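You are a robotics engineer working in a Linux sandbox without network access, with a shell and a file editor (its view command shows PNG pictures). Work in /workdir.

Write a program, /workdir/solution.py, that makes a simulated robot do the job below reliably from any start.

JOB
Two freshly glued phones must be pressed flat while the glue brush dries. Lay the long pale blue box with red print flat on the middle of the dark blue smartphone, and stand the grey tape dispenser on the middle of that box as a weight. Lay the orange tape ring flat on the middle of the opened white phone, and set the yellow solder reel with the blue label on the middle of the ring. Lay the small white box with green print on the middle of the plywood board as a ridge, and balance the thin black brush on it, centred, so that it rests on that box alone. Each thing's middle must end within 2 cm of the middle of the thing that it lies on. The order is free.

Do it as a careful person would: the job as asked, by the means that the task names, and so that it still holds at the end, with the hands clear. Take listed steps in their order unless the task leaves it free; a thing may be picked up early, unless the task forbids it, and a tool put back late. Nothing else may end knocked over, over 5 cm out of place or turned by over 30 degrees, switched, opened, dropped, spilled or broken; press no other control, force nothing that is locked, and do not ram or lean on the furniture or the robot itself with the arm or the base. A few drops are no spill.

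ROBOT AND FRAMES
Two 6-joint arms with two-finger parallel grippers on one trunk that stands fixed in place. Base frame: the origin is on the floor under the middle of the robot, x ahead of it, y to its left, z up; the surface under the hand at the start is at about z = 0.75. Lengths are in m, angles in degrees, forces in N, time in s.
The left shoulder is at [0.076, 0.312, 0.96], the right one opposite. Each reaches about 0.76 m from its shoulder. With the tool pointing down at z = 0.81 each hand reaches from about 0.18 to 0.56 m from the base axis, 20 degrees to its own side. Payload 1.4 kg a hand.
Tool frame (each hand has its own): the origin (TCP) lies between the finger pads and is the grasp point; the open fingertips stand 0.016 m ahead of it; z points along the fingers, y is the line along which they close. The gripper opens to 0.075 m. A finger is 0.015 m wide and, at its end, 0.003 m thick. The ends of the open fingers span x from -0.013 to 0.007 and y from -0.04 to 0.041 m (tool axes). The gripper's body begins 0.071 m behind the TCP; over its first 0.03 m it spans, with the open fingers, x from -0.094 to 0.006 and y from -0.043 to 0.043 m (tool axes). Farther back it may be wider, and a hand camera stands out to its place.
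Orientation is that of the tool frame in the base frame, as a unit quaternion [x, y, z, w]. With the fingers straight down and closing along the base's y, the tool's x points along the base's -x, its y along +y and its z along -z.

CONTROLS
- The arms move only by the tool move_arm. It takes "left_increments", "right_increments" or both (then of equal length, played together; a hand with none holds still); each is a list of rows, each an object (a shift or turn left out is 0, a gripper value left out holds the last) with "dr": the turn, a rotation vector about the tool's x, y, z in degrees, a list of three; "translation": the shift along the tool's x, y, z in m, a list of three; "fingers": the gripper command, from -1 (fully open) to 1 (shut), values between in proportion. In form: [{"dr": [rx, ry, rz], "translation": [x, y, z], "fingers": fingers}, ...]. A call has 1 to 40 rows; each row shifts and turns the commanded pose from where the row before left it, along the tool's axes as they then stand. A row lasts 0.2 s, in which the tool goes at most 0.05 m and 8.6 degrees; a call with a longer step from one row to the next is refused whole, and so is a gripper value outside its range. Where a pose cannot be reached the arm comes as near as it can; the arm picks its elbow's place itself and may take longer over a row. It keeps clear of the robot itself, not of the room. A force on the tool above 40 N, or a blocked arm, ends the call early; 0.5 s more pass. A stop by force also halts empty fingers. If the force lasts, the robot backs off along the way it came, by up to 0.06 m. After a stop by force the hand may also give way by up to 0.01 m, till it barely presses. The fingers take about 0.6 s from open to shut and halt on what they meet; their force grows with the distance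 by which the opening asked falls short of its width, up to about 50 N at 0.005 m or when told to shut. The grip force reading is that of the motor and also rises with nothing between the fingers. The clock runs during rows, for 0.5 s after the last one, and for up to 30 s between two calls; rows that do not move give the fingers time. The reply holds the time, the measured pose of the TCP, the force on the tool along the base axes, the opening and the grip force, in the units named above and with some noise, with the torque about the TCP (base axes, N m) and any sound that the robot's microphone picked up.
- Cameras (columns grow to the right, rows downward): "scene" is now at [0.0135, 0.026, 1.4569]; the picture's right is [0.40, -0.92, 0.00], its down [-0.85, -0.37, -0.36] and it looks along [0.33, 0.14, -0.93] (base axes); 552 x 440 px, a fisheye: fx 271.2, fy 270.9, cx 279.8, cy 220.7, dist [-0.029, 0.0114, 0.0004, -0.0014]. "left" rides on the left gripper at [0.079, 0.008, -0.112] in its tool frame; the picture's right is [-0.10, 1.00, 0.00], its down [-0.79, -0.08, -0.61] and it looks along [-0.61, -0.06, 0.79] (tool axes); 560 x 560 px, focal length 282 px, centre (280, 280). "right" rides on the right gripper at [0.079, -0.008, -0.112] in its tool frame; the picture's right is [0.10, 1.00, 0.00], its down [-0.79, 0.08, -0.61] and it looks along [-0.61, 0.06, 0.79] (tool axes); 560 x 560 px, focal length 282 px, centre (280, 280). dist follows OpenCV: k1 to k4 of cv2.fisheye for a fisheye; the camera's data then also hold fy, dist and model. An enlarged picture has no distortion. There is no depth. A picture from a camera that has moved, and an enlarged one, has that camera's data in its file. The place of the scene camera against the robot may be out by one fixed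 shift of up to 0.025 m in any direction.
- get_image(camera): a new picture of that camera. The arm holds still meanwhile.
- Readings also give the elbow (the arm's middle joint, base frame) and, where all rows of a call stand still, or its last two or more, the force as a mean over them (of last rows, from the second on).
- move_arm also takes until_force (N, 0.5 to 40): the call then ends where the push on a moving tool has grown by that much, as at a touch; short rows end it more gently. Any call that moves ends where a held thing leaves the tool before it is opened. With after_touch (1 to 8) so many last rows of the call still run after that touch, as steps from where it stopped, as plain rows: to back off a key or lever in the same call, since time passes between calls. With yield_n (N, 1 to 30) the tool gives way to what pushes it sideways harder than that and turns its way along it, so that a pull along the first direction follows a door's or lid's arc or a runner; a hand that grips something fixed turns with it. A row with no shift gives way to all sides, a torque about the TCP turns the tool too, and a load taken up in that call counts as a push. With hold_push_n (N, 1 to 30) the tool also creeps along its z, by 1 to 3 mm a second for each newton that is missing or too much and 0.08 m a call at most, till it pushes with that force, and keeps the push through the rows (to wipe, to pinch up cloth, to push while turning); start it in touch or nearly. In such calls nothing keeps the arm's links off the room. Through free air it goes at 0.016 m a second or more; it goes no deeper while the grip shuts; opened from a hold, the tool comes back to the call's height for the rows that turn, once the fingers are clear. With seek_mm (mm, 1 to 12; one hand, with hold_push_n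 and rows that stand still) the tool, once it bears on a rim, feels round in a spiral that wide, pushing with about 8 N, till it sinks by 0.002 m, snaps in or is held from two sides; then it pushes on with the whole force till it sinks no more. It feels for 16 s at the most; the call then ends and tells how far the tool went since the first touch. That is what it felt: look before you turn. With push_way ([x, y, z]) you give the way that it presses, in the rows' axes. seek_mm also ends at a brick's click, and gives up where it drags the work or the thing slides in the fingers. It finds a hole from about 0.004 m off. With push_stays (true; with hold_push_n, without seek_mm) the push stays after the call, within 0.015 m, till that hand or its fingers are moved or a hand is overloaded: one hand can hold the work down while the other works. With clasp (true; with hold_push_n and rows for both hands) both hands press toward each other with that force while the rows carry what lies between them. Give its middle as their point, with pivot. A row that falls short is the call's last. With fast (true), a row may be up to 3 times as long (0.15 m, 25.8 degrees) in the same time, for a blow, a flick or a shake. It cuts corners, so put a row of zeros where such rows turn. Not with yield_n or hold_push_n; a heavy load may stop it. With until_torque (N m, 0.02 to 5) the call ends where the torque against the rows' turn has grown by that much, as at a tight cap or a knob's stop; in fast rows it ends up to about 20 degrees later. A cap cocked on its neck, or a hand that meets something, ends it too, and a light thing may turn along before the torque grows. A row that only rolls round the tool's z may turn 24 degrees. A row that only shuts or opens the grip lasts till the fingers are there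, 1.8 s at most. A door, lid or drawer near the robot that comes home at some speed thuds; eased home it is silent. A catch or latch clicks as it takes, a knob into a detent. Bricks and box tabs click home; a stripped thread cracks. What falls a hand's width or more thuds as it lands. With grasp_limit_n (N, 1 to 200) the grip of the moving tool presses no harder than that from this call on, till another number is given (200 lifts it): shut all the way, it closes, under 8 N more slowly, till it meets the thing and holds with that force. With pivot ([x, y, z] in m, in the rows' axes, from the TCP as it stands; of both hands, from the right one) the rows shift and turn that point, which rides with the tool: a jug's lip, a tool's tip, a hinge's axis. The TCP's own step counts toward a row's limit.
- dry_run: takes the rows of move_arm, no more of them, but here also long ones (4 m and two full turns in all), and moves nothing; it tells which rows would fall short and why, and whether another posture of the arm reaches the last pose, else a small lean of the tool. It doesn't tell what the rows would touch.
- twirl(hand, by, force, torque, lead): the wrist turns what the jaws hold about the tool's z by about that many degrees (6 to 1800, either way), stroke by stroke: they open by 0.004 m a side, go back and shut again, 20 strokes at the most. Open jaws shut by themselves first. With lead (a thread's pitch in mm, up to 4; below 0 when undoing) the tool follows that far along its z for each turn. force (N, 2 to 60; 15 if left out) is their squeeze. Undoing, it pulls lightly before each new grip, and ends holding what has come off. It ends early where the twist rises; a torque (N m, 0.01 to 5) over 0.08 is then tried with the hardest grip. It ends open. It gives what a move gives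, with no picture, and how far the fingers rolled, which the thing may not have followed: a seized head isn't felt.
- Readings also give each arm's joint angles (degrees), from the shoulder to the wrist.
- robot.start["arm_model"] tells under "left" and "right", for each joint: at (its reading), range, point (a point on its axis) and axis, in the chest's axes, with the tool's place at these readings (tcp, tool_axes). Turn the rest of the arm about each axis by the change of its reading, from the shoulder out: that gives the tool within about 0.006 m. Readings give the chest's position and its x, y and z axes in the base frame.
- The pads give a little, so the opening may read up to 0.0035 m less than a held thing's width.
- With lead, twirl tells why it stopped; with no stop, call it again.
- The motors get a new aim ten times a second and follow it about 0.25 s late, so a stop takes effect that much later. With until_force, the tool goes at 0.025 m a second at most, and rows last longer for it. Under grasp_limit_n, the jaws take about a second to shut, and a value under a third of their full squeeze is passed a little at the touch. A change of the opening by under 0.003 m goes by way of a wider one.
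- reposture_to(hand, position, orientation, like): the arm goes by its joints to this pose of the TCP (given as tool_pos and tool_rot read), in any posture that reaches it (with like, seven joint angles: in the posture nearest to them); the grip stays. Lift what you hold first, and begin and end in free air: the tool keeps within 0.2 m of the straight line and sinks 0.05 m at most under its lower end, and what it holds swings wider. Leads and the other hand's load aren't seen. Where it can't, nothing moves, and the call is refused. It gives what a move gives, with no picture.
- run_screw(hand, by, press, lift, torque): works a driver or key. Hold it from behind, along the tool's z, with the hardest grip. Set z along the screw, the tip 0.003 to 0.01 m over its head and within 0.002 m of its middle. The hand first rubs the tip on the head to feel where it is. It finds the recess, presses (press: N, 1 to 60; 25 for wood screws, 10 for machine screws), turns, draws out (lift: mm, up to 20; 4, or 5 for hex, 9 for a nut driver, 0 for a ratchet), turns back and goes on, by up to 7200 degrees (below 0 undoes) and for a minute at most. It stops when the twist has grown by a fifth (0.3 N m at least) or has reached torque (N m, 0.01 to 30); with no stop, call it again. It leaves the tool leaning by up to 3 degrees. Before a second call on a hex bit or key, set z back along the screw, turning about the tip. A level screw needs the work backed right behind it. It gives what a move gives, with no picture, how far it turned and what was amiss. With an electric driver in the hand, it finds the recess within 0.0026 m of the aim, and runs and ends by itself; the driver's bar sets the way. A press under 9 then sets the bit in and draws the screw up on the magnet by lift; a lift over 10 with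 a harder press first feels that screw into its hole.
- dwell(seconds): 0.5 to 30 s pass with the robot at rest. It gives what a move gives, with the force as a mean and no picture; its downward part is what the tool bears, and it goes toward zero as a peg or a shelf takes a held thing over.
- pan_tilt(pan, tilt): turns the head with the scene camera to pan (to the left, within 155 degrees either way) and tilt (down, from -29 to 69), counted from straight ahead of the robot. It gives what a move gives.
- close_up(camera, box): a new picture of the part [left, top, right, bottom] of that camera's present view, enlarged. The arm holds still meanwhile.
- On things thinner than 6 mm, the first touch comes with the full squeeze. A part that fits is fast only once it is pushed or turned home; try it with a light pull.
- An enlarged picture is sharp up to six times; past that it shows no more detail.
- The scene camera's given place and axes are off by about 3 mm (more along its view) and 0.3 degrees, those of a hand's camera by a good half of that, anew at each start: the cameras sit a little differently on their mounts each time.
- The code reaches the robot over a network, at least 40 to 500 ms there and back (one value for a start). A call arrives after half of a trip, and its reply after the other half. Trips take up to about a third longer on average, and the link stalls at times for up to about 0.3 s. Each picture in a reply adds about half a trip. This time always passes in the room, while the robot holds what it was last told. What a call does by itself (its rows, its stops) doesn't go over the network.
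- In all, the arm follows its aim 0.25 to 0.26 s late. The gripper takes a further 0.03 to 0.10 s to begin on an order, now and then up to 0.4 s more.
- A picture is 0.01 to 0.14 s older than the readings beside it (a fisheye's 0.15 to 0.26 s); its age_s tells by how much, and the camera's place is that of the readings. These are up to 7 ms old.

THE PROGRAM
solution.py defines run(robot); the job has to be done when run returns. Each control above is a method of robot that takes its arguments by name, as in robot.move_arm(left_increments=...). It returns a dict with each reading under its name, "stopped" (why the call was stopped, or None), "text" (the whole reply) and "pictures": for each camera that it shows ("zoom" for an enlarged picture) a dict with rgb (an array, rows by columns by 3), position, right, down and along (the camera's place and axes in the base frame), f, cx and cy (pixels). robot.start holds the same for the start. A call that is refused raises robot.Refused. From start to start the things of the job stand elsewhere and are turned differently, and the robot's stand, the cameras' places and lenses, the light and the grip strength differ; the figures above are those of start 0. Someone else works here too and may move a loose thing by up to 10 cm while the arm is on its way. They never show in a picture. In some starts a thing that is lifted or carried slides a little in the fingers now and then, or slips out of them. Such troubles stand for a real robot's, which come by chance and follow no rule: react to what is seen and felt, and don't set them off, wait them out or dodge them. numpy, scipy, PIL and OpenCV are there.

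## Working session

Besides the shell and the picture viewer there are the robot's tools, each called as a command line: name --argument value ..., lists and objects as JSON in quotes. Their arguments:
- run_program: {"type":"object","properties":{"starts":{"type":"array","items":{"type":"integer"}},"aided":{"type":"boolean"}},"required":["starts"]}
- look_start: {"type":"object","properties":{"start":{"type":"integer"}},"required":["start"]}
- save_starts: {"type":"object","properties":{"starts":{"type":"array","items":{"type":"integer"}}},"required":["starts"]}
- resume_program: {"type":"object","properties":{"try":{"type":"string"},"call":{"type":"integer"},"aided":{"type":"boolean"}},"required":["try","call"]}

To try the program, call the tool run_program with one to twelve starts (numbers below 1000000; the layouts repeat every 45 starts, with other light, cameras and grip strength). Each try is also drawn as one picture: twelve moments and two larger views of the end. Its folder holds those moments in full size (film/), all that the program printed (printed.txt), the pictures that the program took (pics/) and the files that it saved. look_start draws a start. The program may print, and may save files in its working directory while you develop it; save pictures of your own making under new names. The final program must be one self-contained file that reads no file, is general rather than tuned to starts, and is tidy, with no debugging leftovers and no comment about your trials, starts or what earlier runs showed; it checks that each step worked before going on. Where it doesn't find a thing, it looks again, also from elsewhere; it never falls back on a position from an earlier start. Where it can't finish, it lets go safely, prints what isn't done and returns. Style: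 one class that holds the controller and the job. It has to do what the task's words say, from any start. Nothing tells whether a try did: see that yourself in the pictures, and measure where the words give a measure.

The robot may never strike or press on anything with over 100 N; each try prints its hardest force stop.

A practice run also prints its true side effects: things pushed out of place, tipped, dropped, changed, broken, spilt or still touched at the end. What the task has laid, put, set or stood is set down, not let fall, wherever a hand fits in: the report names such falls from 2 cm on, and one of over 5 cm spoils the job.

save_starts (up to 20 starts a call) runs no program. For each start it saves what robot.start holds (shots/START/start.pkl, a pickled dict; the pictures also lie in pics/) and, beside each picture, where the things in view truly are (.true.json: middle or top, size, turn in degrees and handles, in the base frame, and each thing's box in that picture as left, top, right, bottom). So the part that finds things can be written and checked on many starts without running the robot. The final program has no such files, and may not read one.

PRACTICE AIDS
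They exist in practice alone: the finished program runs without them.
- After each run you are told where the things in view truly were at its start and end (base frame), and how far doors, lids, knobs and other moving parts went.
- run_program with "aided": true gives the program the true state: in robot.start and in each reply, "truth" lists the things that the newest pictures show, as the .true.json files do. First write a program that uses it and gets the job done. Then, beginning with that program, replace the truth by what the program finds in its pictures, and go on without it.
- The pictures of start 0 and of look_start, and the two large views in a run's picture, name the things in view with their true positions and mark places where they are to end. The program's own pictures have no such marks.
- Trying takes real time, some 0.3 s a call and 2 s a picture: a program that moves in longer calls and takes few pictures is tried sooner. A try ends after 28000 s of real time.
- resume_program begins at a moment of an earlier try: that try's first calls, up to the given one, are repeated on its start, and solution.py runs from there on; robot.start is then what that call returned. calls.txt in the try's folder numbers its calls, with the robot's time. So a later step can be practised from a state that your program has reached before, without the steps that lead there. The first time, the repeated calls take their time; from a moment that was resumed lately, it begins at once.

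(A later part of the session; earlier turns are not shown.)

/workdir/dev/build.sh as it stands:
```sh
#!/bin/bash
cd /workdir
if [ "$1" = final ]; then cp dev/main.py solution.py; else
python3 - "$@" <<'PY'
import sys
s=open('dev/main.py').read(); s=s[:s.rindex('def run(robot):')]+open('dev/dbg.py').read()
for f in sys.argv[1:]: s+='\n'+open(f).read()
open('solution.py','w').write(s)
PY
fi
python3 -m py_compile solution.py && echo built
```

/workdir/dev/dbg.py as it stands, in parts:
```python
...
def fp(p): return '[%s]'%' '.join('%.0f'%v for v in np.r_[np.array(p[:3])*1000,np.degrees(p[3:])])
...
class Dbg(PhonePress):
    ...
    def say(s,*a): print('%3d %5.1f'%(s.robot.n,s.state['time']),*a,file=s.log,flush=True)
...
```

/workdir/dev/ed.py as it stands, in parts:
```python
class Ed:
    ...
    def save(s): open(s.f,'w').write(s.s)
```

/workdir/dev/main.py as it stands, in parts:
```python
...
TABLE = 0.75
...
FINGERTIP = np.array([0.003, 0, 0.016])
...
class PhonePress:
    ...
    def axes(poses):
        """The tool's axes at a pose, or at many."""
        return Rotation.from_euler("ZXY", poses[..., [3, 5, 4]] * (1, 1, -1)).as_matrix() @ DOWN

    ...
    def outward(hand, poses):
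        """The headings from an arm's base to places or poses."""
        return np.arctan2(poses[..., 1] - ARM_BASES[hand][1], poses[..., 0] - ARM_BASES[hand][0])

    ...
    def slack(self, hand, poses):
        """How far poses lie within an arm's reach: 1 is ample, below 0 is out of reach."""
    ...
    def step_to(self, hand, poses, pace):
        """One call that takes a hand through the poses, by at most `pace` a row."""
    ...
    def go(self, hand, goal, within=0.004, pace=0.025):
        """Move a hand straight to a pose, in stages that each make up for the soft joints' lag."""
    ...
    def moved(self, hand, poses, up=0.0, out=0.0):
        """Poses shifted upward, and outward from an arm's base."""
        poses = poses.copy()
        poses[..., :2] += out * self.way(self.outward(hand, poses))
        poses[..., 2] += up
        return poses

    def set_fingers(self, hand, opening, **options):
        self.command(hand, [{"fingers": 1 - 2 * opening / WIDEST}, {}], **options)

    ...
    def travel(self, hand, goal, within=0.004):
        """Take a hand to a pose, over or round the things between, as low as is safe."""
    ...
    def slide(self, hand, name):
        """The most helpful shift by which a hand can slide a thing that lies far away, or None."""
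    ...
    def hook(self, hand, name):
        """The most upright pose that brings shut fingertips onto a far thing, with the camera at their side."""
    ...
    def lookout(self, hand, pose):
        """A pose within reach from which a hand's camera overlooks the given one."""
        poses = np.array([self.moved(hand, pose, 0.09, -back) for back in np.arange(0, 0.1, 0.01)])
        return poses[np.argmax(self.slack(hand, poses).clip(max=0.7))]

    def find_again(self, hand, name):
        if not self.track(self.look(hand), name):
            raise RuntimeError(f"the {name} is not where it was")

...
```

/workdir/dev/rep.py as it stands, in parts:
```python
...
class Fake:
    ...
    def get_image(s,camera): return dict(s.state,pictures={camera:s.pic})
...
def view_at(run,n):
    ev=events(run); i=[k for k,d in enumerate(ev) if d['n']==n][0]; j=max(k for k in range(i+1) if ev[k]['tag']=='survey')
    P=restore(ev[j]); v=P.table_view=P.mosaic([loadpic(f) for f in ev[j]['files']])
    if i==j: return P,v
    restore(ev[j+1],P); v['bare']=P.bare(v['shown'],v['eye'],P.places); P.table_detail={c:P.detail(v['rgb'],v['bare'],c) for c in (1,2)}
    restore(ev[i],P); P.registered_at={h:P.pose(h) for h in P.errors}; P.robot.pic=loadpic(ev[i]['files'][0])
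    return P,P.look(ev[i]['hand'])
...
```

View /workdir/runs/014_start12/film.png

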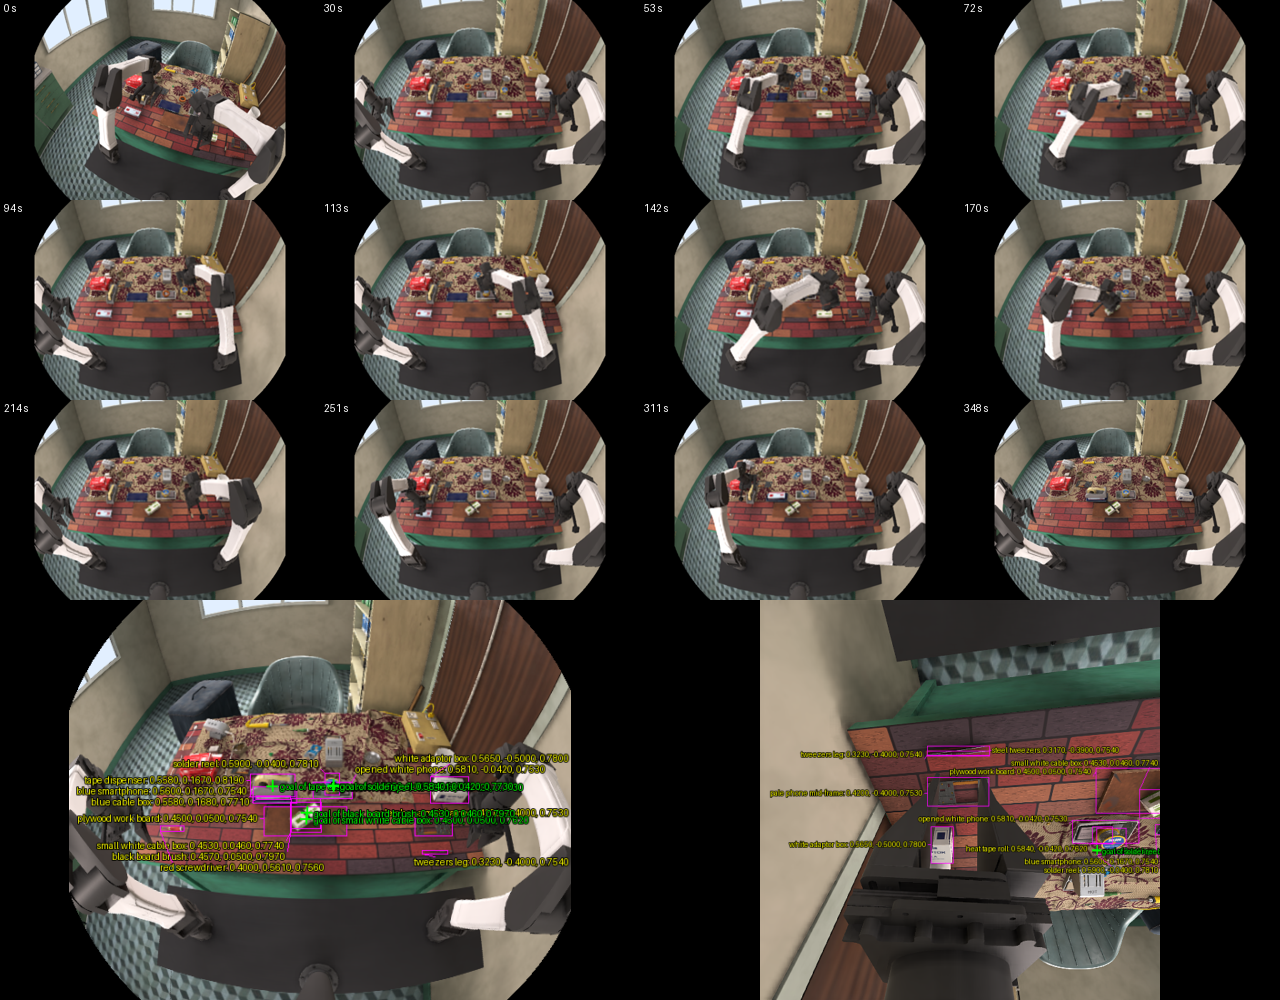

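```bash
cd /workdir; cut -c1-200 runs/014_start12/dbg.txt | grep -v "  plan\|  look"
```

```text
  2   3.9     go left [220 480 1000 29 0 0] off [-3 -0 -2 -0 -1 0] calls 2 slack 0.5 F [ 1.3  1.6 -0.8]
  4   8.0     go right [240 -360 1000 -11 0 0] off [-3 -2 0 0 -0 -0] calls 2 slack 0.5 F [-1.5  1.1 -2.1]
 12   9.5 SURVEY drop 10 real 38 dispenser [583 373 750 0]; reel [624 -171 750 0]; blue box [421 403 750 90]; white box [421 -148 750 89]; smartphone [570 177 750 90]; white phone [590 -38 750 90]; bo
 12   9.5    errs dispenser(2 1) reel(-15 -1) blue box(0 1) white box(-1 0) smartphone(0 -1) white phone(0 1) board(-0 -0) ring(0 1) brush(-5 -1) TRUE {}
 12   9.5    miss {} missing []
 12   9.5 ADVANCE ring [667 108 750 0]
 13  30.0     fingers 72 -> 71.7 0.0 [0 0 0 0 0 -0]
 16  36.0     go left [650 113 858 -20 40 0] off [1 3 -2 1 0 0] calls 3 slack 1.0 F [-10.9   3.9  -0.9]
 17  36.0    track ring True stay 1.81 seen 1.00 best 1.81 [0 0 0 -3]   (0 1)
 21  42.0     go left [660 110 797 -20 40 0] off [-3 1 -6 0 -1 -0] calls 4 slack 2.0 F [-2.3  1.  -1.1]
 22  42.0    track ring True stay 1.79 seen 1.00 best 1.79 [0 0 0 3]   (0 1)
 24  45.5     go left [660 110 797 -20 40 0] off [1 -0 -0 -0 0 0] calls 2 slack 2.0 F [ 2.7 -1.1 -1.9]
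 25  45.5    track ring True stay 1.80 seen 1.00 best 1.80 [0 0 0 -3]   (0 1)
 29  51.3     go left [660 110 770 340 40 0] off [0 0 -1 0 -0 0] calls 4 slack 2.1 F [-1.9 -0.4 -0.2]
 30  53.2     press [-0 -1 -4 -0 1 -0] F [ 3.8 -1.2  3.3]
 31  55.8     fingers 0 -> 50.5 16.3 [1 0 0 -0 0 -0]
 34  59.3     go left [661 110 785 -20 41 -0] off [-2 2 -3 -0 -1 0] calls 2 slack 2.2 F [-1.6 -1.  -1.5]
 35  60.7     go left [658 112 792 -20 40 -0] off [-1 0 -3 0 -0 0] calls 1 slack 2.1 F [ 4.3 -0.6 -3.8]
 38  65.7     go left [583 -36 792 -20 41 0] off [-1 -0 1 -0 0 0] calls 3 slack 2.1 F [-5.4  4.7  0.4]
 39  65.7    track white phone True stay 1.89 seen 0.83 best 1.89 [2 -3 0 0]   (0 1)
 41  69.1     go left [583 -36 777 340 41 0] off [1 -0 1 0 0 -0] calls 2 slack 2.2 F [ 0.2 -0.4  1.9]
 42  71.6     press [3 -3 -5 -0 2 -1] F [ 4.4 -3.5  2.9]
 43  72.9     fingers 72 -> 71.8 0.0 [0 -2 0 -0 0 -0]
 45  75.5     go left [587 -41 806 -20 44 -1] off [-2 2 -2 0 -1 0] calls 2 slack 2.2 F [-2.1  1.  -1.8]
 46  76.8     go left [585 -39 821 -20 43 -1] off [0 -0 -0 -0 0 -0] calls 1 slack 2.1 F [-0.3 -0.3 -2.3]
 49  82.7     go left [220 480 1000 29 0 0] off [-2 0 -0 0 -0 0] calls 3 slack 0.0 F [-3.3 -4.8 -3.4]
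 55  82.7    track ring True stay 1.07 seen 1.00 best 1.83 [-2 10 0 3] MOVED [-2 10 0 3]  (-1 -0)
 55  82.7    track white phone True stay 1.40 seen 0.94 best 1.68 [2 8 0 1] MOVED [2 8 0 1]  (1 1)
 55  82.7 SURVEY drop 10 real 111 dispenser [583 373 750 0]; reel [624 -171 750 0]; blue box [421 403 750 90]; white box [421 -148 750 89]; smartphone [569 179 750 91]; white phone [591 -30 750 91]; b
 55  82.7    errs dispenser(2 1) reel(-15 -1) blue box(1 1) white box(-0 0) smartphone(0 1) white phone(1 1) board(0 -0) ring(-1 -0) brush(-4 -1) TRUE {'ring': 2}
 55  82.7    miss {'ring': 1.0} missing []
 55  82.7 ADVANCE reel [624 -171 750 0]
 56  87.0     fingers 72 -> 72.1 0.1 [-1 1 -0 0 -0 -0]
 58  91.1     go right [619 -173 860 20 30 0] off [2 -1 4 -1 0 -0] calls 2 slack 1.1 F [-10.9  -3.1  -0.1]
 59  91.1    track reel True stay 1.92 seen 1.00 best 1.92 [-0 0 0 -3]   (-15 -1)
 61  95.5     go right [619 -173 811 20 30 0] off [-1 0 -1 0 -0 0] calls 2 slack 1.7 F [-10.7  -3.5   0.8]
 62  95.5    track reel True stay 1.90 seen 1.00 best 1.90 [-0 0 0 0]   (-15 -1)
 64  99.9     go right [619 -173 772 20 30 0] off [1 0 -1 0 0 -0] calls 2 slack 2.0 F [0.7 0.2 1.7]
 65 102.3     fingers 0 -> 50.5 26.5 [-1 -1 -3 -0 -0 -0]
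 68 106.0     go right [618 -173 789 20 30 -0] off [-1 -0 0 0 -0 0] calls 2 slack 1.9 F [ 4.1  1.2 -2.7]
 69 108.0     go right [501 -131 799 21 30 -0] off [4 -1 4 -0 1 -0] calls 1 slack 5.6 F [ 6.7  1.5 -3. ]
 71 110.8     go right [579 -34 808 23 30 0] off [-0 -1 -1 0 -0 -0] calls 2 slack 1.3 F [-11.   -7.1  -1. ]
 72 110.8    track ring True stay 1.71 seen 0.45 best 1.71 [-0 -1 0 3]   (-1 -0)
 76 116.2     go right [579 -34 793 23 30 0] off [-2 -1 -3 0 -1 -0] calls 4 slack 1.4 F [-2.6 -1.2 -1.5]
 77 118.4     press [3 1 -3 -0 2 0] F [5.6 3.6 3.1]
 78 119.8     fingers 72 -> 72.2 0.0 [-3 -2 -6 -0 -0 0]
 80 122.1     go right [576 -36 826 23 31 -0] off [0 -0 -2 0 -0 0] calls 2 slack 1.5 F [ 2.9  2.3 -2.2]
 81 123.5     go right [576 -36 847 23 31 0] off [-1 -0 1 -0 0 -0] calls 1 slack 1.2 F [ 6.8  3.7 -2.2]
 84 129.4     go right [240 -360 1000 -11 0 0] off [-2 -1 -3 0 -1 -0] calls 3 slack 0.5 F [ 2.4  0.1 -0.3]
 90 129.4 SURVEY drop 10 real 173 dispenser [583 373 750 0]; reel [584 -30 769 3]; blue box [421 403 750 90]; white box [421 -148 750 89]; smartphone [569 179 750 91]; white phone [591 -30 750 91]; bo
 90 129.4    errs dispenser(2 1) reel(-15 -1) blue box(1 1) white box(-0 0) smartphone(0 1) white phone(1 1) board(0 -0) ring(-2 -0) brush(-4 -1) TRUE {'ring': 3, 'reel': 6}
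 90 129.4    miss {'ring': 1.0, 'reel': 1.8} missing []
 90 129.4 ADVANCE white box [421 -148 750 89]
 91 134.1     fingers 60 -> 59.9 0.0 [-0 -0 0 -0 -0 -0]
 96 141.9     go left [421 -143 863 -91 30 0] off [0 -0 4 -0 1 0] calls 5 slack 0.9 F [-2.3  3.2 -1.1]
 97 141.9    track white box True stay 1.90 seen 0.97 best 1.90 [-2 -1 0 1]   (-0 0)
101 148.2     go left [421 -143 815 -91 30 0] off [1 1 -2 0 0 -0] calls 4 slack 1.3 F [ 1.7 -2.3 -0.9]
102 148.2    track white box True stay 1.89 seen 1.00 best 1.89 [-2 -1 0 1]   (-0 0)
106 154.8     go left [421 -143 775 269 30 0] off [-2 3 -5 0 -1 -0] calls 4 slack 1.6 F [-3.   3.  -1.1]
107 157.4     fingers 0 -> 39.0 15.9 [1 -1 0 -0 0 0]
109 159.9     go left [420 -141 791 -91 29 -0] off [0 2 -0 0 -1 -0] calls 1 slack 1.4 F [  8.8 -10.9  -3.4]
110 161.3     go left [420 -140 798 -91 29 -0] off [-1 0 -1 0 0 0] calls 1 slack 1.3 F [ 0.5 -0.7 -2.5]
112 165.2     go left [455 66 800 -50 29 0] off [0 0 1 -0 -0 -0] calls 2 slack 5.2 F [ 3.6 -3.3 -2.5]
113 165.2    track board True stay 1.79 seen 0.53 best 1.79 [0 2 0 -1]   (0 -0)
117 170.9     go left [455 66 785 310 29 0] off [-1 0 -3 0 -0 -0] calls 4 slack 5.1 F [-2.4  1.4 -1.5]
118 172.8     press [1 -1 -4 -0 1 0] F [ 0.  -0.6  4.2]
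119 174.3     fingers 60 -> 60.3 0.1 [-0 1 -2 0 0 0]
121 176.7     go left [454 66 826 -50 30 0] off [-0 1 -2 -0 -0 -0] calls 2 slack 5.1 F [-1.6  0.5 -2.6]
122 178.0     go left [454 67 842 -50 30 0] off [-1 -0 -1 0 0 0] calls 1 slack 5.1 F [-1.   0.5 -3.2]
125 183.9     go left [220 480 1000 29 0 0] off [0 1 0 -0 0 -0] calls 3 slack 0.2 F [-1.5 -3.8 -4.4]
131 183.9    track white box True stay 1.66 seen 1.00 best 1.77 [4 -2 0 0] MOVED [4 -2 0 0]  (-0 0)
131 183.9 SURVEY drop 10 real 239 dispenser [583 373 750 0]; reel [584 -30 769 3]; blue box [421 403 750 90]; white box [463 58 759 -230]; smartphone [569 179 750 91]; white phone [591 -30 750 91]; bo
131 183.9    errs dispenser(2 1) reel(-15 -1) blue box(1 1) white box(-0 0) smartphone(0 1) white phone(1 0) board(0 -1) ring(-2 -1) brush(-4 -1) TRUE {'ring': 3, 'reel': 6, 'white box': 5}
131 183.9    miss {'ring': 1.0, 'reel': 1.8, 'white box': 4.5} missing []
131 183.9 ADVANCE brush [417 -279 750 1]
132 190.7     fingers 30 -> 29.5 0.1 [-1 0 0 -0 0 -0]
134 194.6     go right [414 -279 857 1 20 0] off [-3 1 -3 -0 -1 0] calls 2 slack 4.0 F [-4.4 -0.5  0.7]
135 194.6    track brush True stay 1.57 seen 1.00 best 1.57 [1 1 0 -2]   (-4 -1)
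137 199.0     go right [414 -279 801 1 20 0] off [0 1 -1 -0 -0 -0] calls 2 slack 4.1 F [-2.7  0.4  0.7]
138 199.0    track brush True stay 1.56 seen 0.99 best 1.58 [2 1 0 -2]   (-4 -1)
139 202.4     go right [414 -279 769 1 20 0] off [-0 -1 0 -0 -0 -0] calls 1 slack 4.1 F [ 0.8 -0.1  2.6]
140 204.3     press [-0 0 -2 0 0 0] F [ 1.4 -0.2  5.4]
141 206.9     fingers 0 -> 10.0 27.7 [0 0 -0 0 0 0]
144 210.9     go right [414 -280 787 1 20 0] off [1 -0 1 0 -0 -0] calls 2 slack 4.1 F [-0.1  0.1 -2.2]
145 212.3     go right [415 -280 824 1 20 0] off [-0 0 -1 0 0 0] calls 1 slack 4.1 F [ 0.6  0.5 -2. ]
148 218.2     go right [461 57 826 40 20 0] off [1 0 2 -1 0 0] calls 3 slack 1.3 F [-8.1 -7.6  0. ]
149 218.2    track white box True stay 1.65 seen 0.68 best 1.65 [-1 -1 0 1]   (-0 0)
153 223.6     go right [461 57 811 40 20 0] off [-0 -0 -0 0 0 -0] calls 4 slack 1.6 F [2.7 3.  0.9]
154 225.6     press [2 2 -3 -0 1 -0] F [5.  4.9 5. ]
155 226.9     fingers 30 -> 30.2 0.1 [-2 -1 -1 0 -1 -0]
157 229.4     go right [461 57 842 40 21 -0] off [-1 -1 -1 -0 -0 -0] calls 2 slack 1.4 F [-2.8 -2.8 -3.2]
158 230.8     go right [460 57 858 40 21 -0] off [1 1 -0 0 0 0] calls 1 slack 1.2 F [ 0.3 -0.3 -2. ]
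161 236.9     go right [240 -360 1000 -11 0 0] off [-4 -2 -0 0 -1 -0] calls 3 slack 0.5 F [-2.1  1.7 -2.2]
167 236.9 SURVEY drop 10 real 302 dispenser [583 373 750 0]; reel [584 -30 769 3]; blue box [421 403 750 90]; white box [463 58 759 -230]; smartphone [569 179 750 91]; white phone [591 -30 750 91]; bo
167 236.9    errs dispenser(2 1) reel(-15 -2) blue box(1 0) white box(1 1) smartphone(-0 1) white phone(1 0) board(0 -1) ring(-2 -1) brush(-0 -1) TRUE {'ring': 3, 'reel': 6, 'white box': 5, 'brush': 6
167 236.9    miss {'ring': 1.0, 'reel': 1.8, 'white box': 4.5, 'brush': 4.0} missing []
167 236.9 ADVANCE blue box [421 403 750 90]
168 241.4     fingers 70 -> 70.0 0.1 [1 -0 0 -0 0 0]
171 247.3     go left [421 404 862 -90 15 0] off [-2 -1 -3 -0 -0 0] calls 3 slack 1.1 F [-1.3  0.4  1. ]
172 247.3    track blue box True stay 1.58 seen 0.78 best 1.58 [-2 -1 0 0]   (1 0)
175 252.6     go left [421 404 809 -90 15 0] off [1 1 -1 -0 -0 -0] calls 3 slack 1.1 F [-0.3 -0.7  1.7]
176 252.6    track blue box True stay 1.47 seen 1.00 best 1.47 [-2 0 0 -1]   (1 0)
178 256.6     go left [421 404 774 270 15 0] off [-1 -0 -1 -0 0 0] calls 2 slack 1.1 F [ 0.8 -0.2  1.2]
179 259.3     fingers 0 -> 49.1 16.3 [-0 0 -0 -0 -0 -0]
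182 262.8     go left [420 404 793 -90 15 0] off [-1 -0 -0 0 0 -0] calls 2 slack 1.0 F [ 0.9 -0.9 -2.9]
184 266.1     go left [452 264 797 -90 15 -0] off [1 1 1 -0 -0 0] calls 2 slack 3.1 F [-7.3  1.7  0.7]
186 269.0     go left [569 180 802 -89 15 0] off [1 -1 -0 -0 -0 0] calls 2 slack 1.3 F [-10.7   3.1  -0.8]
187 269.0    track smartphone True stay 1.47 seen 0.33 best 1.52 [0 -4 0 -1]  search 1.20 0.37 [8 -5 0 8] (-0 1)
189 273.9     go left [569 180 802 -89 15 0] off [-1 0 -0 -0 0 -0] calls 2 slack 1.4 F [ 9.5 -1.7 -1.4]
190 273.9    track smartphone True stay 1.53 seen 0.37 best 1.60 [-2 -3 0 -2]   (-0 1)
194 279.6     go left [569 180 787 271 15 0] off [1 -1 0 0 0 -0] calls 4 slack 1.5 F [ 7.8 -2.   0. ]
195 281.6     press [-2 1 -7 -0 0 0] F [ 8.  -1.6  3.4]
196 282.9     fingers 70 -> 70.2 0.1 [0 -0 -1 0 0 0]
198 285.3     go left [568 179 823 -89 15 0] off [1 -0 -1 0 0 0] calls 2 slack 1.3 F [ 9.8 -2.4 -1. ]
199 286.6     go left [569 179 836 -89 15 1] off [0 -0 0 -0 0 0] calls 1 slack 1.1 F [-1.   0.5 -1.7]
202 292.6     go left [220 480 1000 29 0 0] off [-5 -1 2 -0 -0 0] calls 3 slack 0.5 F [-2.1 -2.7 -3.3]
208 292.6 SURVEY drop 10 real 352 dispenser [583 373 750 0]; reel [584 -30 769 3]; blue box [567 179 759 -270]; white box [463 58 759 -230]; smartphone [569 179 750 91]; white phone [591 -30 750 91]; 
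208 292.6    errs dispenser(2 1) reel(-15 -1) blue box(-0 0) white box(1 1) smartphone(0 0) white phone(1 0) board(0 -0) ring(-2 -1) brush(-0 -0) TRUE {'ring': 3, 'reel': 6, 'white box': 5, 'brush': 6
208 292.6    miss {'ring': 1.0, 'reel': 1.8, 'white box': 4.5, 'brush': 4.0, 'blue box': 2.2} missing []
208 292.6 ADVANCE dispenser [583 373 750 0]
209 296.9     fingers 75 -> 75.0 0.0 [0 0 0 0 0 0]
211 300.8     go left [579 373 870 0 25 0] off [-2 4 1 1 0 0] calls 2 slack 3.5 F [-9.8 -1.5 -1. ]
212 300.8    track dispenser True stay 1.43 seen 0.92 best 1.45 [-8 -2 0 -1]   (2 1)
214 305.0     go left [579 373 857 0 25 0] off [1 0 -1 -0 -0 0] calls 2 slack 3.7 F [1.9 0.9 1.5]
215 305.0    track dispenser True stay 1.38 seen 0.92 best 1.38 [-7 -2 0 -1]  search 1.39 0.91 [0 -1 0 359] (2 1)
217 313.3     go left [579 373 782 0 25 0] off [0 -1 -1 0 -0 -0] calls 2 slack 4.6 F [-0.5 -0.1  2.3]
218 315.2     fingers 0 -> 58.8 55.2 [0 2 -1 0 0 1]
222 320.2     go left [579 375 801 1 25 0] off [-4 -0 -3 -0 -1 -0] calls 3 slack 4.4 F [-3.1 -1.  -7.4]
223 321.6     go left [576 374 833 1 24 0] off [-3 -1 -0 0 0 0] calls 1 slack 4.0 F [ 1.   0.3 -9.9]
226 327.6     go left [567 183 834 -90 25 0] off [2 0 -2 -0 -0 0] calls 3 slack 1.8 F [ 5.6 -0.4 -4.5]
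227 327.6    track blue box True stay 0.70 seen 0.00 best 0.97 [2 10 0 7]  search 0.99 0.37 [-8 57 0 427] (-0 0)
229 333.4     go left [567 183 819 -90 25 0] off [0 -1 2 0 0 0] calls 2 slack 1.8 F [-7.3  1.2 -4.1]
230 336.5     press [-0 -0 -1 0 0 1] F [ 7.4 -1.1  0.9]
231 337.9     fingers 75 -> 74.7 0.1 [3 -3 -1 -0 1 1]
232 339.8     go left [570 179 911 -90 26 2] off [1 0 10 -0 1 1] calls 1 slack 0.7 F [-6.1  1.  -0.9]
235 345.7     go left [220 480 1000 29 0 0] off [-6 -2 1 0 0 0] calls 3 slack 0.5 F [-0.5 -2.  -1.5]
241 345.7 SURVEY drop 10 real 406 dispenser [568 178 783 -90]; reel [584 -30 769 6]; blue box [567 179 759 -270]; white box [463 58 759 -230]; smartphone [569 179 750 91]; white phone [591 -30 750 91]
241 345.7    errs dispenser(1 -0) reel(-15 -1) blue box(-0 0) white box(1 1) smartphone(0 1) white phone(1 1) board(0 -0) ring(-2 -0) brush(-0 0) TRUE {'ring': 3, 'reel': 6, 'white box': 5, 'brush': 6
241 345.7    miss {'ring': 1.0, 'reel': 2.2, 'white box': 4.5, 'brush': 4.0, 'blue box': 2.2, 'dispenser': 2.0} missing []
```

```bash
cd /workdir; cat > dev/x_pull.py <<'EOF'
JOB={"ring":"white phone"}
class X(Dbg):
    def leaning(s, hand, tip, side, want=0.2):
        out = s.outward(hand, tip)
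        poses = np.array([(*tip, out - side * np.pi / 2, 0, side * lean) for lean in np.radians(np.arange(25, 58, 1))])
        poses[:, :3] -= s.axes(poses) @ FINGERTIP
        return poses[np.argmax(s.slack(hand, poses).clip(max=want) - 0.01 * np.abs(poses[:, 5]))]
    def peek(s, hand, tag):
        o=s.robot.get_image(camera=hand); p=s.pose(hand); tip=p[:3]+s.axes(p)@FINGERTIP
        t=s.robot.truth['ring']; c=np.array(t['centre'])*1000+np.r_[s.off,0]
        s.say('   PEEK',tag,'tip',tip*1000,'bank %.0f'%np.degrees(p[5]),'ring',c,'rel',(tip*1000-c),'F',np.array(s.state[hand+'_ft_force']), 'phone',np.array(s.robot.truth['smartphone']['centre'])*1000)
    def pull(s, hand, name):
        s.set_fingers(hand, 0, grasp_limit_n=20)
        first=s.hook(hand, name); side=np.sign(first[5])
        s.travel(hand, s.lookout(hand, first), 0.01)
        for _ in range(2):
            s.find_again(hand, name)
            tip=s.places[name][:3]+(0,0,0.012)
            pose=s.leaning(hand,tip,side)
            s.travel(hand, s.moved(hand, pose, 0.015), 0.003)
        shift=s.slide(hand,name)
        s.peek(hand,'above')
        def at(spot):
            pose=s.leaning(hand,np.r_[spot,TABLE+0.008],side)
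            depth=min(0.0175*np.tan(np.radians(72)-abs(pose[5]))-0.0025,0.007)
            pose[2]+=0.004-depth
            return pose
        start=s.places[name][:2]
        s.go(hand,at(start),0.002,0.01)
        s.peek(hand,'in')
        n=int(np.linalg.norm(shift)/0.015)+1
        for k in range(1,n+1):
            p=at(start+shift*k/n)
            s.step_to(hand,p[None],0.006)
            s.say('     want',fp(p),'off',fp(s.pose(hand)-p))
            s.peek(hand,str(k))
        s.places[name] = s.places[name] + np.r_[shift, 0, 0]
        s.go(hand, s.moved(hand, s.pose(hand), 0.04), 0.01, 0.02)
        s.peek(hand,'up')
        s.tries[name]=8
def run(robot): X(robot).run()
EOF
dev/build.sh dev/x_pull.py
```

```text
built
```

run_program --starts '[0,6,41]' --aided true

```text
start 0: the program ran to its end; ended at 89 s after 64 calls; force stops 0; side effects: none; picture: runs/015_start0/film.png
truly, at the start (base frame, m): blue cable box middle [0.483, 0.219, 0.762], turned 90.0 degrees; blue smartphone middle [0.56, 0.117, 0.754], turned 180.0 degrees; tape dispenser middle [0.426, 0.404, 0.786], turned -180.0 degrees; heat tape roll middle [0.765, 0.092, 0.756], turned 174.0 degrees; opened white phone middle [0.58, -0.1, 0.753], turned 90.0 degrees; small white cable box middle [0.497, -0.13, 0.765], turned 90.0 degrees; plywood work board middle [0.393, 0.001, 0.754], turned 93.0 degrees; black board brush middle [0.437, -0.365, 0.758], turned 180.0 degrees; red screwdriver middle [0.4, 0.511, 0.756], turned 90.0 degrees; phone battery middle [0.58, -0.128, 0.754], turned 91.0 degrees; tweezers leg middle [0.323, -0.45, 0.754], turned to -0.0 degrees (shut 0.0, open 5.0); steel tweezers middle [0.317, -0.44, 0.754], turned 90.0 degrees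; pale phone mid-frame middle [0.42, -0.45, 0.753], turned 90.0 degrees
truly, at the end (base frame, m): blue cable box middle [0.483, 0.219, 0.762], turned 90.0 degrees; blue smartphone middle [0.56, 0.118, 0.754], turned -180.0 degrees; tape dispenser middle [0.426, 0.404, 0.786], turned -180.0 degrees; heat tape roll middle [0.629, 0.134, 0.756], turned 167.0 degrees; opened white phone middle [0.58, -0.1, 0.753], turned 90.0 degrees; solder reel middle [0.63, -0.231, 0.763], turned 90.0 degrees; small white cable box middle [0.497, -0.13, 0.765], turned 90.0 degrees; plywood work board middle [0.393, 0.001, 0.754], turned 93.0 degrees; black board brush middle [0.437, -0.365, 0.758], turned 180.0 degrees; steel tweezers middle [0.317, -0.44, 0.754], turned 90.0 degrees; tweezers leg middle [0.323, -0.45, 0.754], turned to -0.0 degrees (shut 0.0, open 5.0); red screwdriver middle [0.4, 0.511, 0.756], turned 90.0 degrees; pale phone mid-frame middle [0.42, -0.45, 0.753], turned 90.0 degrees; white adaptor box middle [0.565, -0.55, 0.78], turned 86.0 degrees
truly, parts that move: tweezers leg turns from 0 (shut) to 5 (open) degrees: -0 at the start, -0 to -0 on the way, -0 at the end
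Not done: the ring is not on the middle of the white phone.

start 6: the program ran to its end; ended at 84 s after 51 calls; force stops 0; side effects: none; picture: runs/015_start6/film.png
truly, at the start (base frame, m): blue cable box middle [0.403, 0.23, 0.762], turned 90.0 degrees; blue smartphone middle [0.51, 0.067, 0.754], turned 180.0 degrees; tape dispenser middle [0.405, 0.348, 0.786], turned -180.0 degrees; heat tape roll middle [0.73, 0.034, 0.756], turned 0.0 degrees; opened white phone middle [0.53, -0.15, 0.753], turned 90.0 degrees; solder reel middle [0.58, -0.281, 0.763], turned 90.0 degrees; small white cable box middle [0.275, -0.233, 0.765], turned 90.0 degrees; plywood work board middle [0.385, -0.089, 0.754], turned 84.0 degrees; black board brush middle [0.442, -0.368, 0.758], turned 180.0 degrees; phone battery middle [0.53, -0.178, 0.754], turned 91.0 degrees; dark phone mid-frame middle [0.64, 0.195, 0.753], turned 82.0 degrees; pale phone mid-frame middle [0.37, -0.5, 0.753], turned 90.0 degrees; red screwdriver middle [0.35, 0.461, 0.756], turned 90.0 degrees; iron stand middle [0.733, -0.153, 0.792], turned 90.0 degrees; steel parts dish middle [0.692, -0.312, 0.757], turned 90.0 degrees; blue main board middle [0.735, -0.07, 0.751], turned 62.0 degrees
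truly, at the end (base frame, m): blue cable box middle [0.403, 0.23, 0.762], turned 90.0 degrees; blue smartphone middle [0.51, 0.067, 0.754], turned 180.0 degrees; tape dispenser middle [0.405, 0.348, 0.786], turned -180.0 degrees; heat tape roll middle [0.712, 0.062, 0.756], turned 24.0 degrees; opened white phone middle [0.53, -0.15, 0.753], turned 90.0 degrees; solder reel middle [0.58, -0.281, 0.763], turned 90.0 degrees; small white cable box middle [0.275, -0.233, 0.765], turned 90.0 degrees; plywood work board middle [0.385, -0.089, 0.754], turned 84.0 degrees; black board brush middle [0.442, -0.368, 0.758], turned 180.0 degrees; steel tweezers middle [0.267, -0.49, 0.754], turned 90.0 degrees; red screwdriver middle [0.35, 0.461, 0.756], turned 90.0 degrees; tweezers leg middle [0.273, -0.5, 0.754], turned to -0.0 degrees (shut 0.0, open 5.0); pale phone mid-frame middle [0.37, -0.5, 0.753], turned 90.0 degrees; phone battery middle [0.53, -0.178, 0.754], turned 91.0 degrees; white adaptor box middle [0.515, -0.6, 0.78], turned 86.0 degrees
truly, parts that move: far board screw turns from 0 (shut) to 360 (open) degrees: 0 at the start, 0 to 0 on the way, 0 at the end; tweezers leg turns from 0 (shut) to 5 (open) degrees: -0 at the start, -0 to -0 on the way, -0 at the end
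Not done: the ring is not on the middle of the white phone.

start 41: the program crashed; ended at 50 s after 27 calls; force stops 0; side effects: heat tape is still touched; picture: runs/015_start41/film.png
truly, at the start (base frame, m): blue cable box middle [0.38, 0.227, 0.762], turned 90.0 degrees; blue smartphone middle [0.61, 0.168, 0.754], turned -180.0 degrees; tape dispenser middle [0.557, 0.327, 0.786], turned -180.0 degrees; heat tape roll middle [0.697, -0.022, 0.756], turned -7.0 degrees; opened white phone middle [0.63, -0.05, 0.753], turned 90.0 degrees; solder reel middle [0.68, -0.181, 0.763], turned 90.0 degrees; small white cable box middle [0.487, -0.199, 0.765], turned 90.0 degrees; plywood work board middle [0.5, 0.05, 0.754], turned 90.0 degrees; black board brush middle [0.456, -0.277, 0.758], turned -180.0 degrees; steel tweezers middle [0.367, -0.39, 0.754], turned 90.0 degrees; tweezers leg middle [0.373, -0.4, 0.754], turned to -0.0 degrees (shut 0.0, open 5.0); phone battery middle [0.63, -0.078, 0.754], turned 92.0 degrees; pale phone mid-frame middle [0.47, -0.4, 0.753], turned 90.0 degrees; dark phone mid-frame middle [0.74, 0.295, 0.753], turned 82.0 degrees
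truly, at the end (base frame, m): blue cable box middle [0.38, 0.227, 0.762], turned 90.0 degrees; blue smartphone middle [0.61, 0.168, 0.754], turned -180.0 degrees; tape dispenser middle [0.557, 0.327, 0.786], turned -180.0 degrees; heat tape roll middle [0.699, -0.021, 0.756], turned -7.0 degrees; opened white phone middle [0.63, -0.05, 0.753], turned 90.0 degrees; solder reel middle [0.68, -0.181, 0.763], turned 90.0 degrees; small white cable box middle [0.487, -0.199, 0.765], turned 90.0 degrees; plywood work board middle [0.5, 0.05, 0.754], turned 90.0 degrees; near board screw middle [0.656, 0.008, 0.756], turned to 0.0 degrees (shut 0.0, open 360.0); phone battery middle [0.63, -0.078, 0.754], turned 92.0 degrees; far board screw middle [0.604, 0.008, 0.756], turned to 0.0 degrees (shut 0.0, open 360.0); iron stand middle [0.833, -0.053, 0.792], turned 90.0 degrees; blue main board middle [0.835, 0.03, 0.751], turned 62.0 degrees; tip sponge middle [0.889, -0.053, 0.76]; steel parts dish middle [0.792, -0.212, 0.757], turned 90.0 degrees; phone power key middle [0.571, 0.15, 0.754], slid to -0.0 (shut 0.0, open 0.001)
truly, parts that move: tweezers leg turns from 0 (shut) to 5 (open) degrees: -0 at the start, -0 to -0 on the way, -0 at the end; phone power key slides from 0 (shut) to 1 (open) mm: -0 at the start, -0 to -0 on the way, -0 at the end; near board screw turns from 0 (shut) to 360 (open) degrees: 0 at the start, 0 to 0 on the way, 0 at the end; far board screw turns from 0 (shut) to 360 (open) degrees: 0 at the start, 0 to 0 on the way, 0 at the end
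Traceback (most recent call last):
  File "solution.py", line 1208, in run
    def run(robot): X(robot).run()
                    ~~~~~~~~~~~~^^
  File "solution.py", line 1070, in run
    self.advance(name)
    ~~~~~~~~~~~~^^^^^^
  File "solution.py", line 1162, in advance
    try: super().advance(name)
         ~~~~~~~~~~~~~~~^^^^^^
  File "solution.py", line 1025, in advance
    self.pull(nearer, name)
    ~~~~~~~~~^^^^^^^^^^^^^^
  File "solution.py", line 1198, in pull
    n=int(np.linalg.norm(shift)/0.015)+1
          ~~~~~~~~~~~~~~^^^^^^^
TypeError: unsupported operand type(s) for *: 'NoneType' and 'NoneType'
```

```bash
cd /workdir; for s in 0 6 41; do cut -c1-200 runs/015_start$s/dbg.txt | grep -v "SURVEY\|errs\|miss"; echo; done; ls runs/015_start0/pics | grep png | tr '\n' ' '
```

```text
  2   3.9     go right [240 -360 1000 -11 0 0] off [-4 -2 -3 -0 -1 -0] calls 2 slack 0.5 F [-1.2  2.2 -1.9]
 10   5.4 ADVANCE ring [769 81 750 177]
 10   5.4   slide left [-133.7   41.4]
 11  30.4     fingers 0 -> 0.1 8.8 [0 -0 0 0 0 0]
 15  37.4     go left [745 85 860 -107 0 58] off [-1 -1 -9 -1 -0 -0] calls 4 slack 0.7 F [ 8.7 -3.8  0.3]
 16  37.4   look left 122 8 [ 0.3 -2.7  1.2] [ -5.3 -16.7   9.6] DIFFER
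 16  37.4    track ring True stay 1.85 seen 1.00 best 1.85 [0 0 0 0]   (2 0)
 20  43.4     go left [755 82 786 -107 0 57] off [-1 0 -0 0 0 -0] calls 4 slack -0.1 F [-3.   1.4  2.1]
 21  43.4   look left 81 80 [ 0.4 -2.8  1.2] [ -7.6 -13.4   9.3] 
 21  43.4    track ring True stay 1.78 seen 0.58 best 1.78 [0 1 0 -3]   (2 0)
 23  47.2       text: left hand out of reach, approached as far as the arm can: row 1 (row 1: the arm is stretched; short by 0.006 m and 1.0 degrees)
 25  49.1       text: left hand out of reach, approached as far as the arm can: row 1 (row 1: the arm is stretched; short by 0.009 m and 1.0 degrees)
 25  49.1     go left [755 82 786 -107 0 57] off [-3 2 -6 -0 -1 -0] calls 4 slack -0.3 F [-4.2  1.3  2.5]
 25  49.1   slide left [-133.7   41.4]
 26  49.1    PEEK above tip [765.8  82.5 771.3] bank 57 ring [766.9  80.7 756. ] rel [-1.1  1.8 15.3] F [-4.2  1.3  2.5] phone [560. 117. 754.]
 27  51.1       text: left hand out of reach, approached as far as the arm can: row 3 (row 3: the arm is stretched; short by 0.005 m and 0.0 degrees)
 28  52.1       text: left hand out of reach, approached as far as the arm can: row 1 (row 1: the arm is stretched; short by 0.007 m and 0.0 degrees)
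 30  54.5       text: left hand out of reach, approached as far as the arm can: row 1 (row 1: the arm is stretched; short by 0.008 m and 0.0 degrees)
 30  54.5     go left [755 82 769 -107 0 57] off [-2 1 -1 -0 -0 1] calls 4 slack -0.4 F [0.3 0.6 2.2]
 31  54.5    PEEK in tip [767.1  81.3 759.1] bank 58 ring [771.9  78.7 756. ] rel [-4.7  2.6  3.1] F [0.3 0.6 2.2] phone [560. 117. 754.]
 32  56.3      want [742 86 768 -107 0 56] off [2 -0 3 -0 -0 1]
 33  56.3    PEEK 1 tip [757.   84.4 762.6] bank 57 ring [751.9  85.7 756. ] rel [ 5.1 -1.3  6.6] F [-10.9   5.2   5.6] phone [560. 117. 754.]
 34  58.1      want [729 90 768 -107 0 51] off [4 -1 0 0 -0 0]
 35  58.1    PEEK 2 tip [746.2  87.8 757.8] bank 51 ring [744.9  87.7 756. ] rel [1.3 0.1 1.8] F [ 9.9 -3.9 -1.9] phone [560. 117. 754.]
 36  60.0      want [717 94 767 -107 0 46] off [4 -3 5 -0 0 1]
 37  60.0    PEEK 3 tip [732.8  90.2 760.9] bank 47 ring [737.9  84.7 767. ] rel [-5.   5.5 -6.1] F [13.4 -5.5 -0.7] phone [560. 117. 754.]
 38  62.0      want [704 98 767 -107 0 42] off [8 -3 6 -0 -0 2]
 39  62.0    PEEK 4 tip [723.1  93.7 761.7] bank 44 ring [725.9  85.7 779. ] rel [ -2.8   8.  -17.3] F [ 3.  -1.   0.8] phone [560. 117. 754.]
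 40  64.0      want [691 102 768 -107 0 38] off [-4 1 5 -0 -0 -2]
 41  64.0    PEEK 5 tip [697.8 103.1 759.3] bank 36 ring [695.9  95.7 776. ] rel [  2.    7.4 -16.7] F [-5.1  1.8  7.2] phone [560. 117. 754.]
 42  65.6      want [679 105 768 -107 0 34] off [7 -3 4 -0 -0 2]
 43  65.6    PEEK 6 tip [695.6 102.7 759.7] bank 36 ring [694.9  95.7 776. ] rel [  0.7   7.  -16.3] F [10.6 -2.5  1.9] phone [560. 117. 754.]
 44  67.7      want [666 109 769 -107 0 31] off [3 1 4 -0 -1 0]
 45  67.7    PEEK 7 tip [678.1 111.1 759.2] bank 31 ring [678.9 101.7 776. ] rel [ -0.7   9.4 -16.8] F [-7.7  2.1  4.8] phone [560. 117. 754.]
 46  69.7      want [654 113 769 -107 0 27] off [4 -0 4 -0 -0 1]
 47  69.7    PEEK 8 tip [666.3 113.6 759.6] bank 28 ring [669.9 105.7 776. ] rel [ -3.6   7.9 -16.4] F [ 2.6 -0.8  3.9] phone [560. 117. 754.]
 48  71.8      want [641 117 770 -107 0 25] off [6 -2 4 -0 -0 1]
 49  71.8    PEEK 9 tip [654.8 115.5 759.5] bank 26 ring [659.9 108.7 776. ] rel [ -5.    6.8 -16.5] F [-2.8  0.8  4.4] phone [560. 117. 754.]
 50  73.8      want [628 121 770 -107 0 25] off [-0 -1 5 -0 0 0]
 51  73.8    PEEK 10 tip [634.6 121.5 760.2] bank 25 ring [641.9 115.7 776. ] rel [ -7.3   5.9 -15.8] F [ 8.6 -2.4  4.3] phone [560. 117. 754.]
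 54  78.4     go left [627 121 815 -107 0 25] off [-0 0 3 0 0 0] calls 3 slack 1.1 F [14.  -4.9 -1.5]
 55  78.4    PEEK up tip [634.3 121.9 803. ] bank 26 ring [630.9 122.7 756. ] rel [ 3.4 -0.8 47. ] F [14.  -4.9 -1.5] phone [560. 118. 754.]
 58  86.6     go left [220 480 1000 29 0 0] off [-6 0 -1 0 -0 -0] calls 3 slack 0.5 F [-3.3 -3.8 -3.8]

  2   4.0     go left [220 480 1000 29 0 0] off [-3 -2 1 0 0 0] calls 2 slack 0.5 F [-2.4 -4.5 -2.9]
  4   8.2     go right [240 -360 1000 -11 0 0] off [-1 -2 -1 -0 -0 -0] calls 2 slack 0.5 F [ 3.7 -1.3  1.4]
 12   9.8    track dispenser True stay 1.62 seen 1.00 best 1.61 [-5 -1 0 2] MOVED [-5 -1 0 2]  (-8 7)
 12   9.8 ADVANCE ring [725 40 750 -3]
 12   9.8   slide left [-102.4   40.1]
 13  36.2     fingers 0 -> 0.0 44.0 [0 -2 0 -0 -1 -0]
 16  44.3     go left [712 41 862 -111 0 52] off [-2 -4 3 -1 -1 0] calls 3 slack 0.8 F [-10.    4.1   2.2]
 17  44.3   look left 147 89 [-0.2  2.9  0. ] [ -1.6   9.2 -13.4] 
 17  44.3    track ring True stay 1.82 seen 1.00 best 1.82 [0 1 0 0]   (2 0)
 18  47.8     go left [713 41 788 -111 0 47] off [2 1 1 -0 0 0] calls 1 slack 0.2 F [-12.7   6.4   1.6]
 19  47.8   look left 111 114 [-0.3  2.8  0.3] [ -1.3  11.8 -14. ] 
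 19  47.8    track ring True stay 1.78 seen 0.60 best 1.78 [0 1 0 0]   (2 0)
 20  51.0     go left [713 41 788 -111 0 48] off [1 2 0 0 -0 -1] calls 1 slack 0.3 F [ 2.9 -0.7 -0.1]
 20  51.0   slide left [-102.4   40.1]
 21  51.0    PEEK above tip [726.4  41.6 777.3] bank 47 ring [723.2  39.6 756. ] rel [ 3.2  2.  21.3] F [ 2.9 -0.7 -0.1] phone [510.  67. 754.]
 22  53.2     go left [713 41 767 -111 0 48] off [-1 0 0 -0 -0 0] calls 1 slack 0.3 F [ 6.6 -3.6  1.3]
 23  53.2    PEEK in tip [724.1  39.8 756.9] bank 48 ring [723.2  39.6 756. ] rel [0.9 0.2 0.9] F [ 6.6 -3.6  1.3] phone [510.  67. 754.]
 24  55.0      want [701 46 767 -111 0 43] off [1 -0 1 -0 -1 1]
 25  55.0    PEEK 1 tip [713.8  44.2 755.9] bank 44 ring [716.2  42.6 756. ] rel [-2.3  1.6 -0.1] F [-9.7  5.9  2.3] phone [510.  67. 754.]
 26  57.0      want [689 51 767 -111 0 39] off [2 -0 1 -0 -1 0]
 27  57.0    PEEK 2 tip [702.   49.6 756.3] bank 39 ring [706.2  46.6 756. ] rel [-4.2  3.   0.3] F [-9.6  6.1  1.8] phone [510.  67. 754.]
 28  59.1      want [677 55 768 -111 0 35] off [5 -2 1 0 0 1]
 29  59.1    PEEK 3 tip [691.6  52.1 755.9] bank 36 ring [696.2  50.6 756. ] rel [-4.6  1.5 -0.1] F [ 4.3 -2.2 -1.5] phone [510.  67. 754.]
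 30  61.3      want [665 60 769 -111 0 31] off [1 -0 4 0 0 0]
 31  61.3    PEEK 4 tip [674.9  59.6 758.5] bank 31 ring [682.2  58.6 764. ] rel [-7.3  1.  -5.5] F [0.7 0.3 1.1] phone [510.  67. 754.]
 32  63.4      want [653 65 769 -111 0 28] off [6 -2 6 0 0 2]
 33  63.4    PEEK 5 tip [667.1  62.3 760.8] bank 30 ring [669.2  63.6 778. ] rel [ -2.1  -1.3 -17.2] F [ 4.  -2.6 -1. ] phone [510.  67. 754.]
 34  65.6      want [641 69 770 -111 0 25] off [-7 3 -9 -0 -0 -2]
 35  65.6    PEEK 6 tip [640.8  73.1 745.4] bank 23 ring [705.2  67.6 756. ] rel [-64.4   5.5 -10.6] F [ 8.9 -4.3 -0.3] phone [510.  67. 754.]
 36  67.4      want [628 74 770 -111 0 25] off [-6 3 -9 -0 -0 -2]
 37  67.4    PEEK 7 tip [629.3  77.8 745.8] bank 23 ring [705.2  67.6 756. ] rel [-75.9  10.2 -10.2] F [12.8 -5.9 -1.1] phone [510.  67. 754.]
 38  69.1      want [615 79 770 -111 0 25] off [-7 3 -7 0 0 -2]
 39  69.1    PEEK 8 tip [615.5  82.6 747.7] bank 23 ring [705.2  67.6 756. ] rel [-89.7  15.   -8.3] F [ 8.7 -5.2 -1.5] phone [510.  67. 754.]
 40  71.1     go left [608 82 802 -111 0 23] off [-1 0 -3 0 0 -0] calls 1 slack 1.6 F [-3.9  2.6 -1.4]
 41  71.1    PEEK up tip [614.4  82.7 784.9] bank 23 ring [705.2  67.6 756. ] rel [-90.8  15.1  28.9] F [-3.9  2.6 -1.4] phone [510.  67. 754.]
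 42  73.1     go left [607 82 873 -111 0 23] off [0 0 3 -0 0 0] calls 1 slack 0.9 F [-5.1  3.4 -2.3]
 45  81.2     go left [220 480 1000 29 0 0] off [-6 -3 -2 1 -1 -0] calls 3 slack 0.4 F [-1.1 -2.3 -2.6]
 51  81.2    track ring True stay 0.17 seen 1.00 best 0.27 [4 -10 0 43] MOVED [84 -12 0 276] search 1.92 1.00 [84 -12 0 276] (2 -0)

  2   3.8     go left [220 480 1000 29 0 0] off [-5 0 -2 0 -0 0] calls 2 slack 0.5 F [-2.3 -3.2 -2.8]
  3   5.7     go right [240 -360 1000 -11 0 0] off [3 -1 3 -0 0 -0] calls 1 slack 0.5 F [ 5.  -0.7  2.7]
 11   7.0 ADVANCE ring [688 -19 750 270]
 11   7.0   slide right [  22.1 -138.2]
 12  31.6     fingers 0 -> 0.4 0.2 [-0 0 -0 0 -0 -0]
 15  37.2     go right [679 -26 864 -66 0 44] off [5 -1 6 0 0 0] calls 3 slack 0.7 F [-8.7 -2.5  0.1]
 16  37.2   look right 123 125 [ 1.8 -1.8 -0.7] [-14.8   1.8  10.1] 
 16  37.2    track ring True stay 1.90 seen 0.92 best 1.90 [0 0 0 3]   (1 1)
 19  41.8     go right [679 -26 788 -66 0 46] off [1 1 -2 0 -0 0] calls 3 slack 0.3 F [-7.7 -2.4  2.1]
 20  41.8   look right 76 77 [ 1.9 -1.8 -0.5] [-17.8   4.3   9.7] 
 20  41.8    track ring True stay 1.84 seen 0.48 best 1.84 [0 0 0 0]   (1 1)
 21  44.4     go right [679 -27 788 -66 0 47] off [1 -2 -1 -0 0 -0] calls 1 slack 0.3 F [-0.4  1.   0. ]
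 22  44.4    PEEK above tip [689.5 -20.6 776. ] bank 47 ring [687.3 -19.8 756. ] rel [ 2.2 -0.8 20. ] F [-0.4  1.   0. ] phone [610. 168. 754.]
 26  49.4     go right [679 -27 767 -66 0 47] off [3 1 3 0 0 1] calls 4 slack 0.3 F [-2.5 -0.5  3.7]
 27  49.4    PEEK in tip [691.  -18.  759.6] bank 48 ring [689.3 -18.8 756. ] rel [1.7 0.8 3.6] F [-2.5 -0.5  3.7] phone [610. 168. 754.]
 27  49.4 TROUBLE TypeError("unsupported operand type(s) for *: 'NoneType' and 'NoneType'")

000_left.png 000_right.png 000_scene.png 005_scene.png 006_zoom.png 007_zoom.png 008_zoom.png 009_zoom.png 010_zoom.png 011_zoom.png 019_left.png 025_left.png 031_left.png 037_left.png 039_left.png 041_left.png 044_left.png 046_left.png 048_left.png 051_left.png 053_left.png 055_left.png 058_left.png 060_left.png 065_left.png 070_zoom.png 071_zoom.png 072_zoom.png 073_zoom.png 074_zoom.png 075_zoom.png 
```

```bash
cd /workdir; cat dev/mont.py; python3 - <<'EOF'
import sys; sys.path.insert(0,'dev')
from rep import *
P,v=view_at('015_start0',10); a=v['rgb'].clip(0,255).astype(np.uint8)[40:420,380:760]
P,v=view_at('015_start6',12); b=v['rgb'].clip(0,255).astype(np.uint8)[90:470,430:810]
top=np.hstack([cv2.resize(x,None,fx=1.8,fy=1.8,interpolation=cv2.INTER_CUBIC) for x in (a,b)])
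fs=[f for f in sorted(glob.glob('runs/015_start0/pics/*left.png'))][5:9]
bot=np.hstack([cv2.resize(np.array(Image.open(f).convert('RGB'))[150:450,130:430],(342,342)) for f in fs])
Image.fromarray(np.vstack([top,bot])).save('dev/m.png')
EOF
```

```text
import sys
from PIL import Image
def mont(files,out,cols=3,scale=1.0):
    ims=[Image.open(f).convert('RGB') if isinstance(f,str) else Image.fromarray(f) for f in files]
    ims=[i.resize((int(i.width*scale),int(i.height*scale)),Image.LANCZOS) if scale!=1 else i for i in ims]
    w=max(i.width for i in ims);h=max(i.height for i in ims)
    W=Image.new('RGB',(w*cols,h*((len(ims)+cols-1)//cols)))
    for k,i in enumerate(ims): W.paste(i,((k%cols)*w,(k//cols)*h))
    W.save(out)
if __name__=='__main__':
    mont(sys.argv[3:],'/workdir/dev/m.png',int(sys.argv[1]),float(sys.argv[2]))
```

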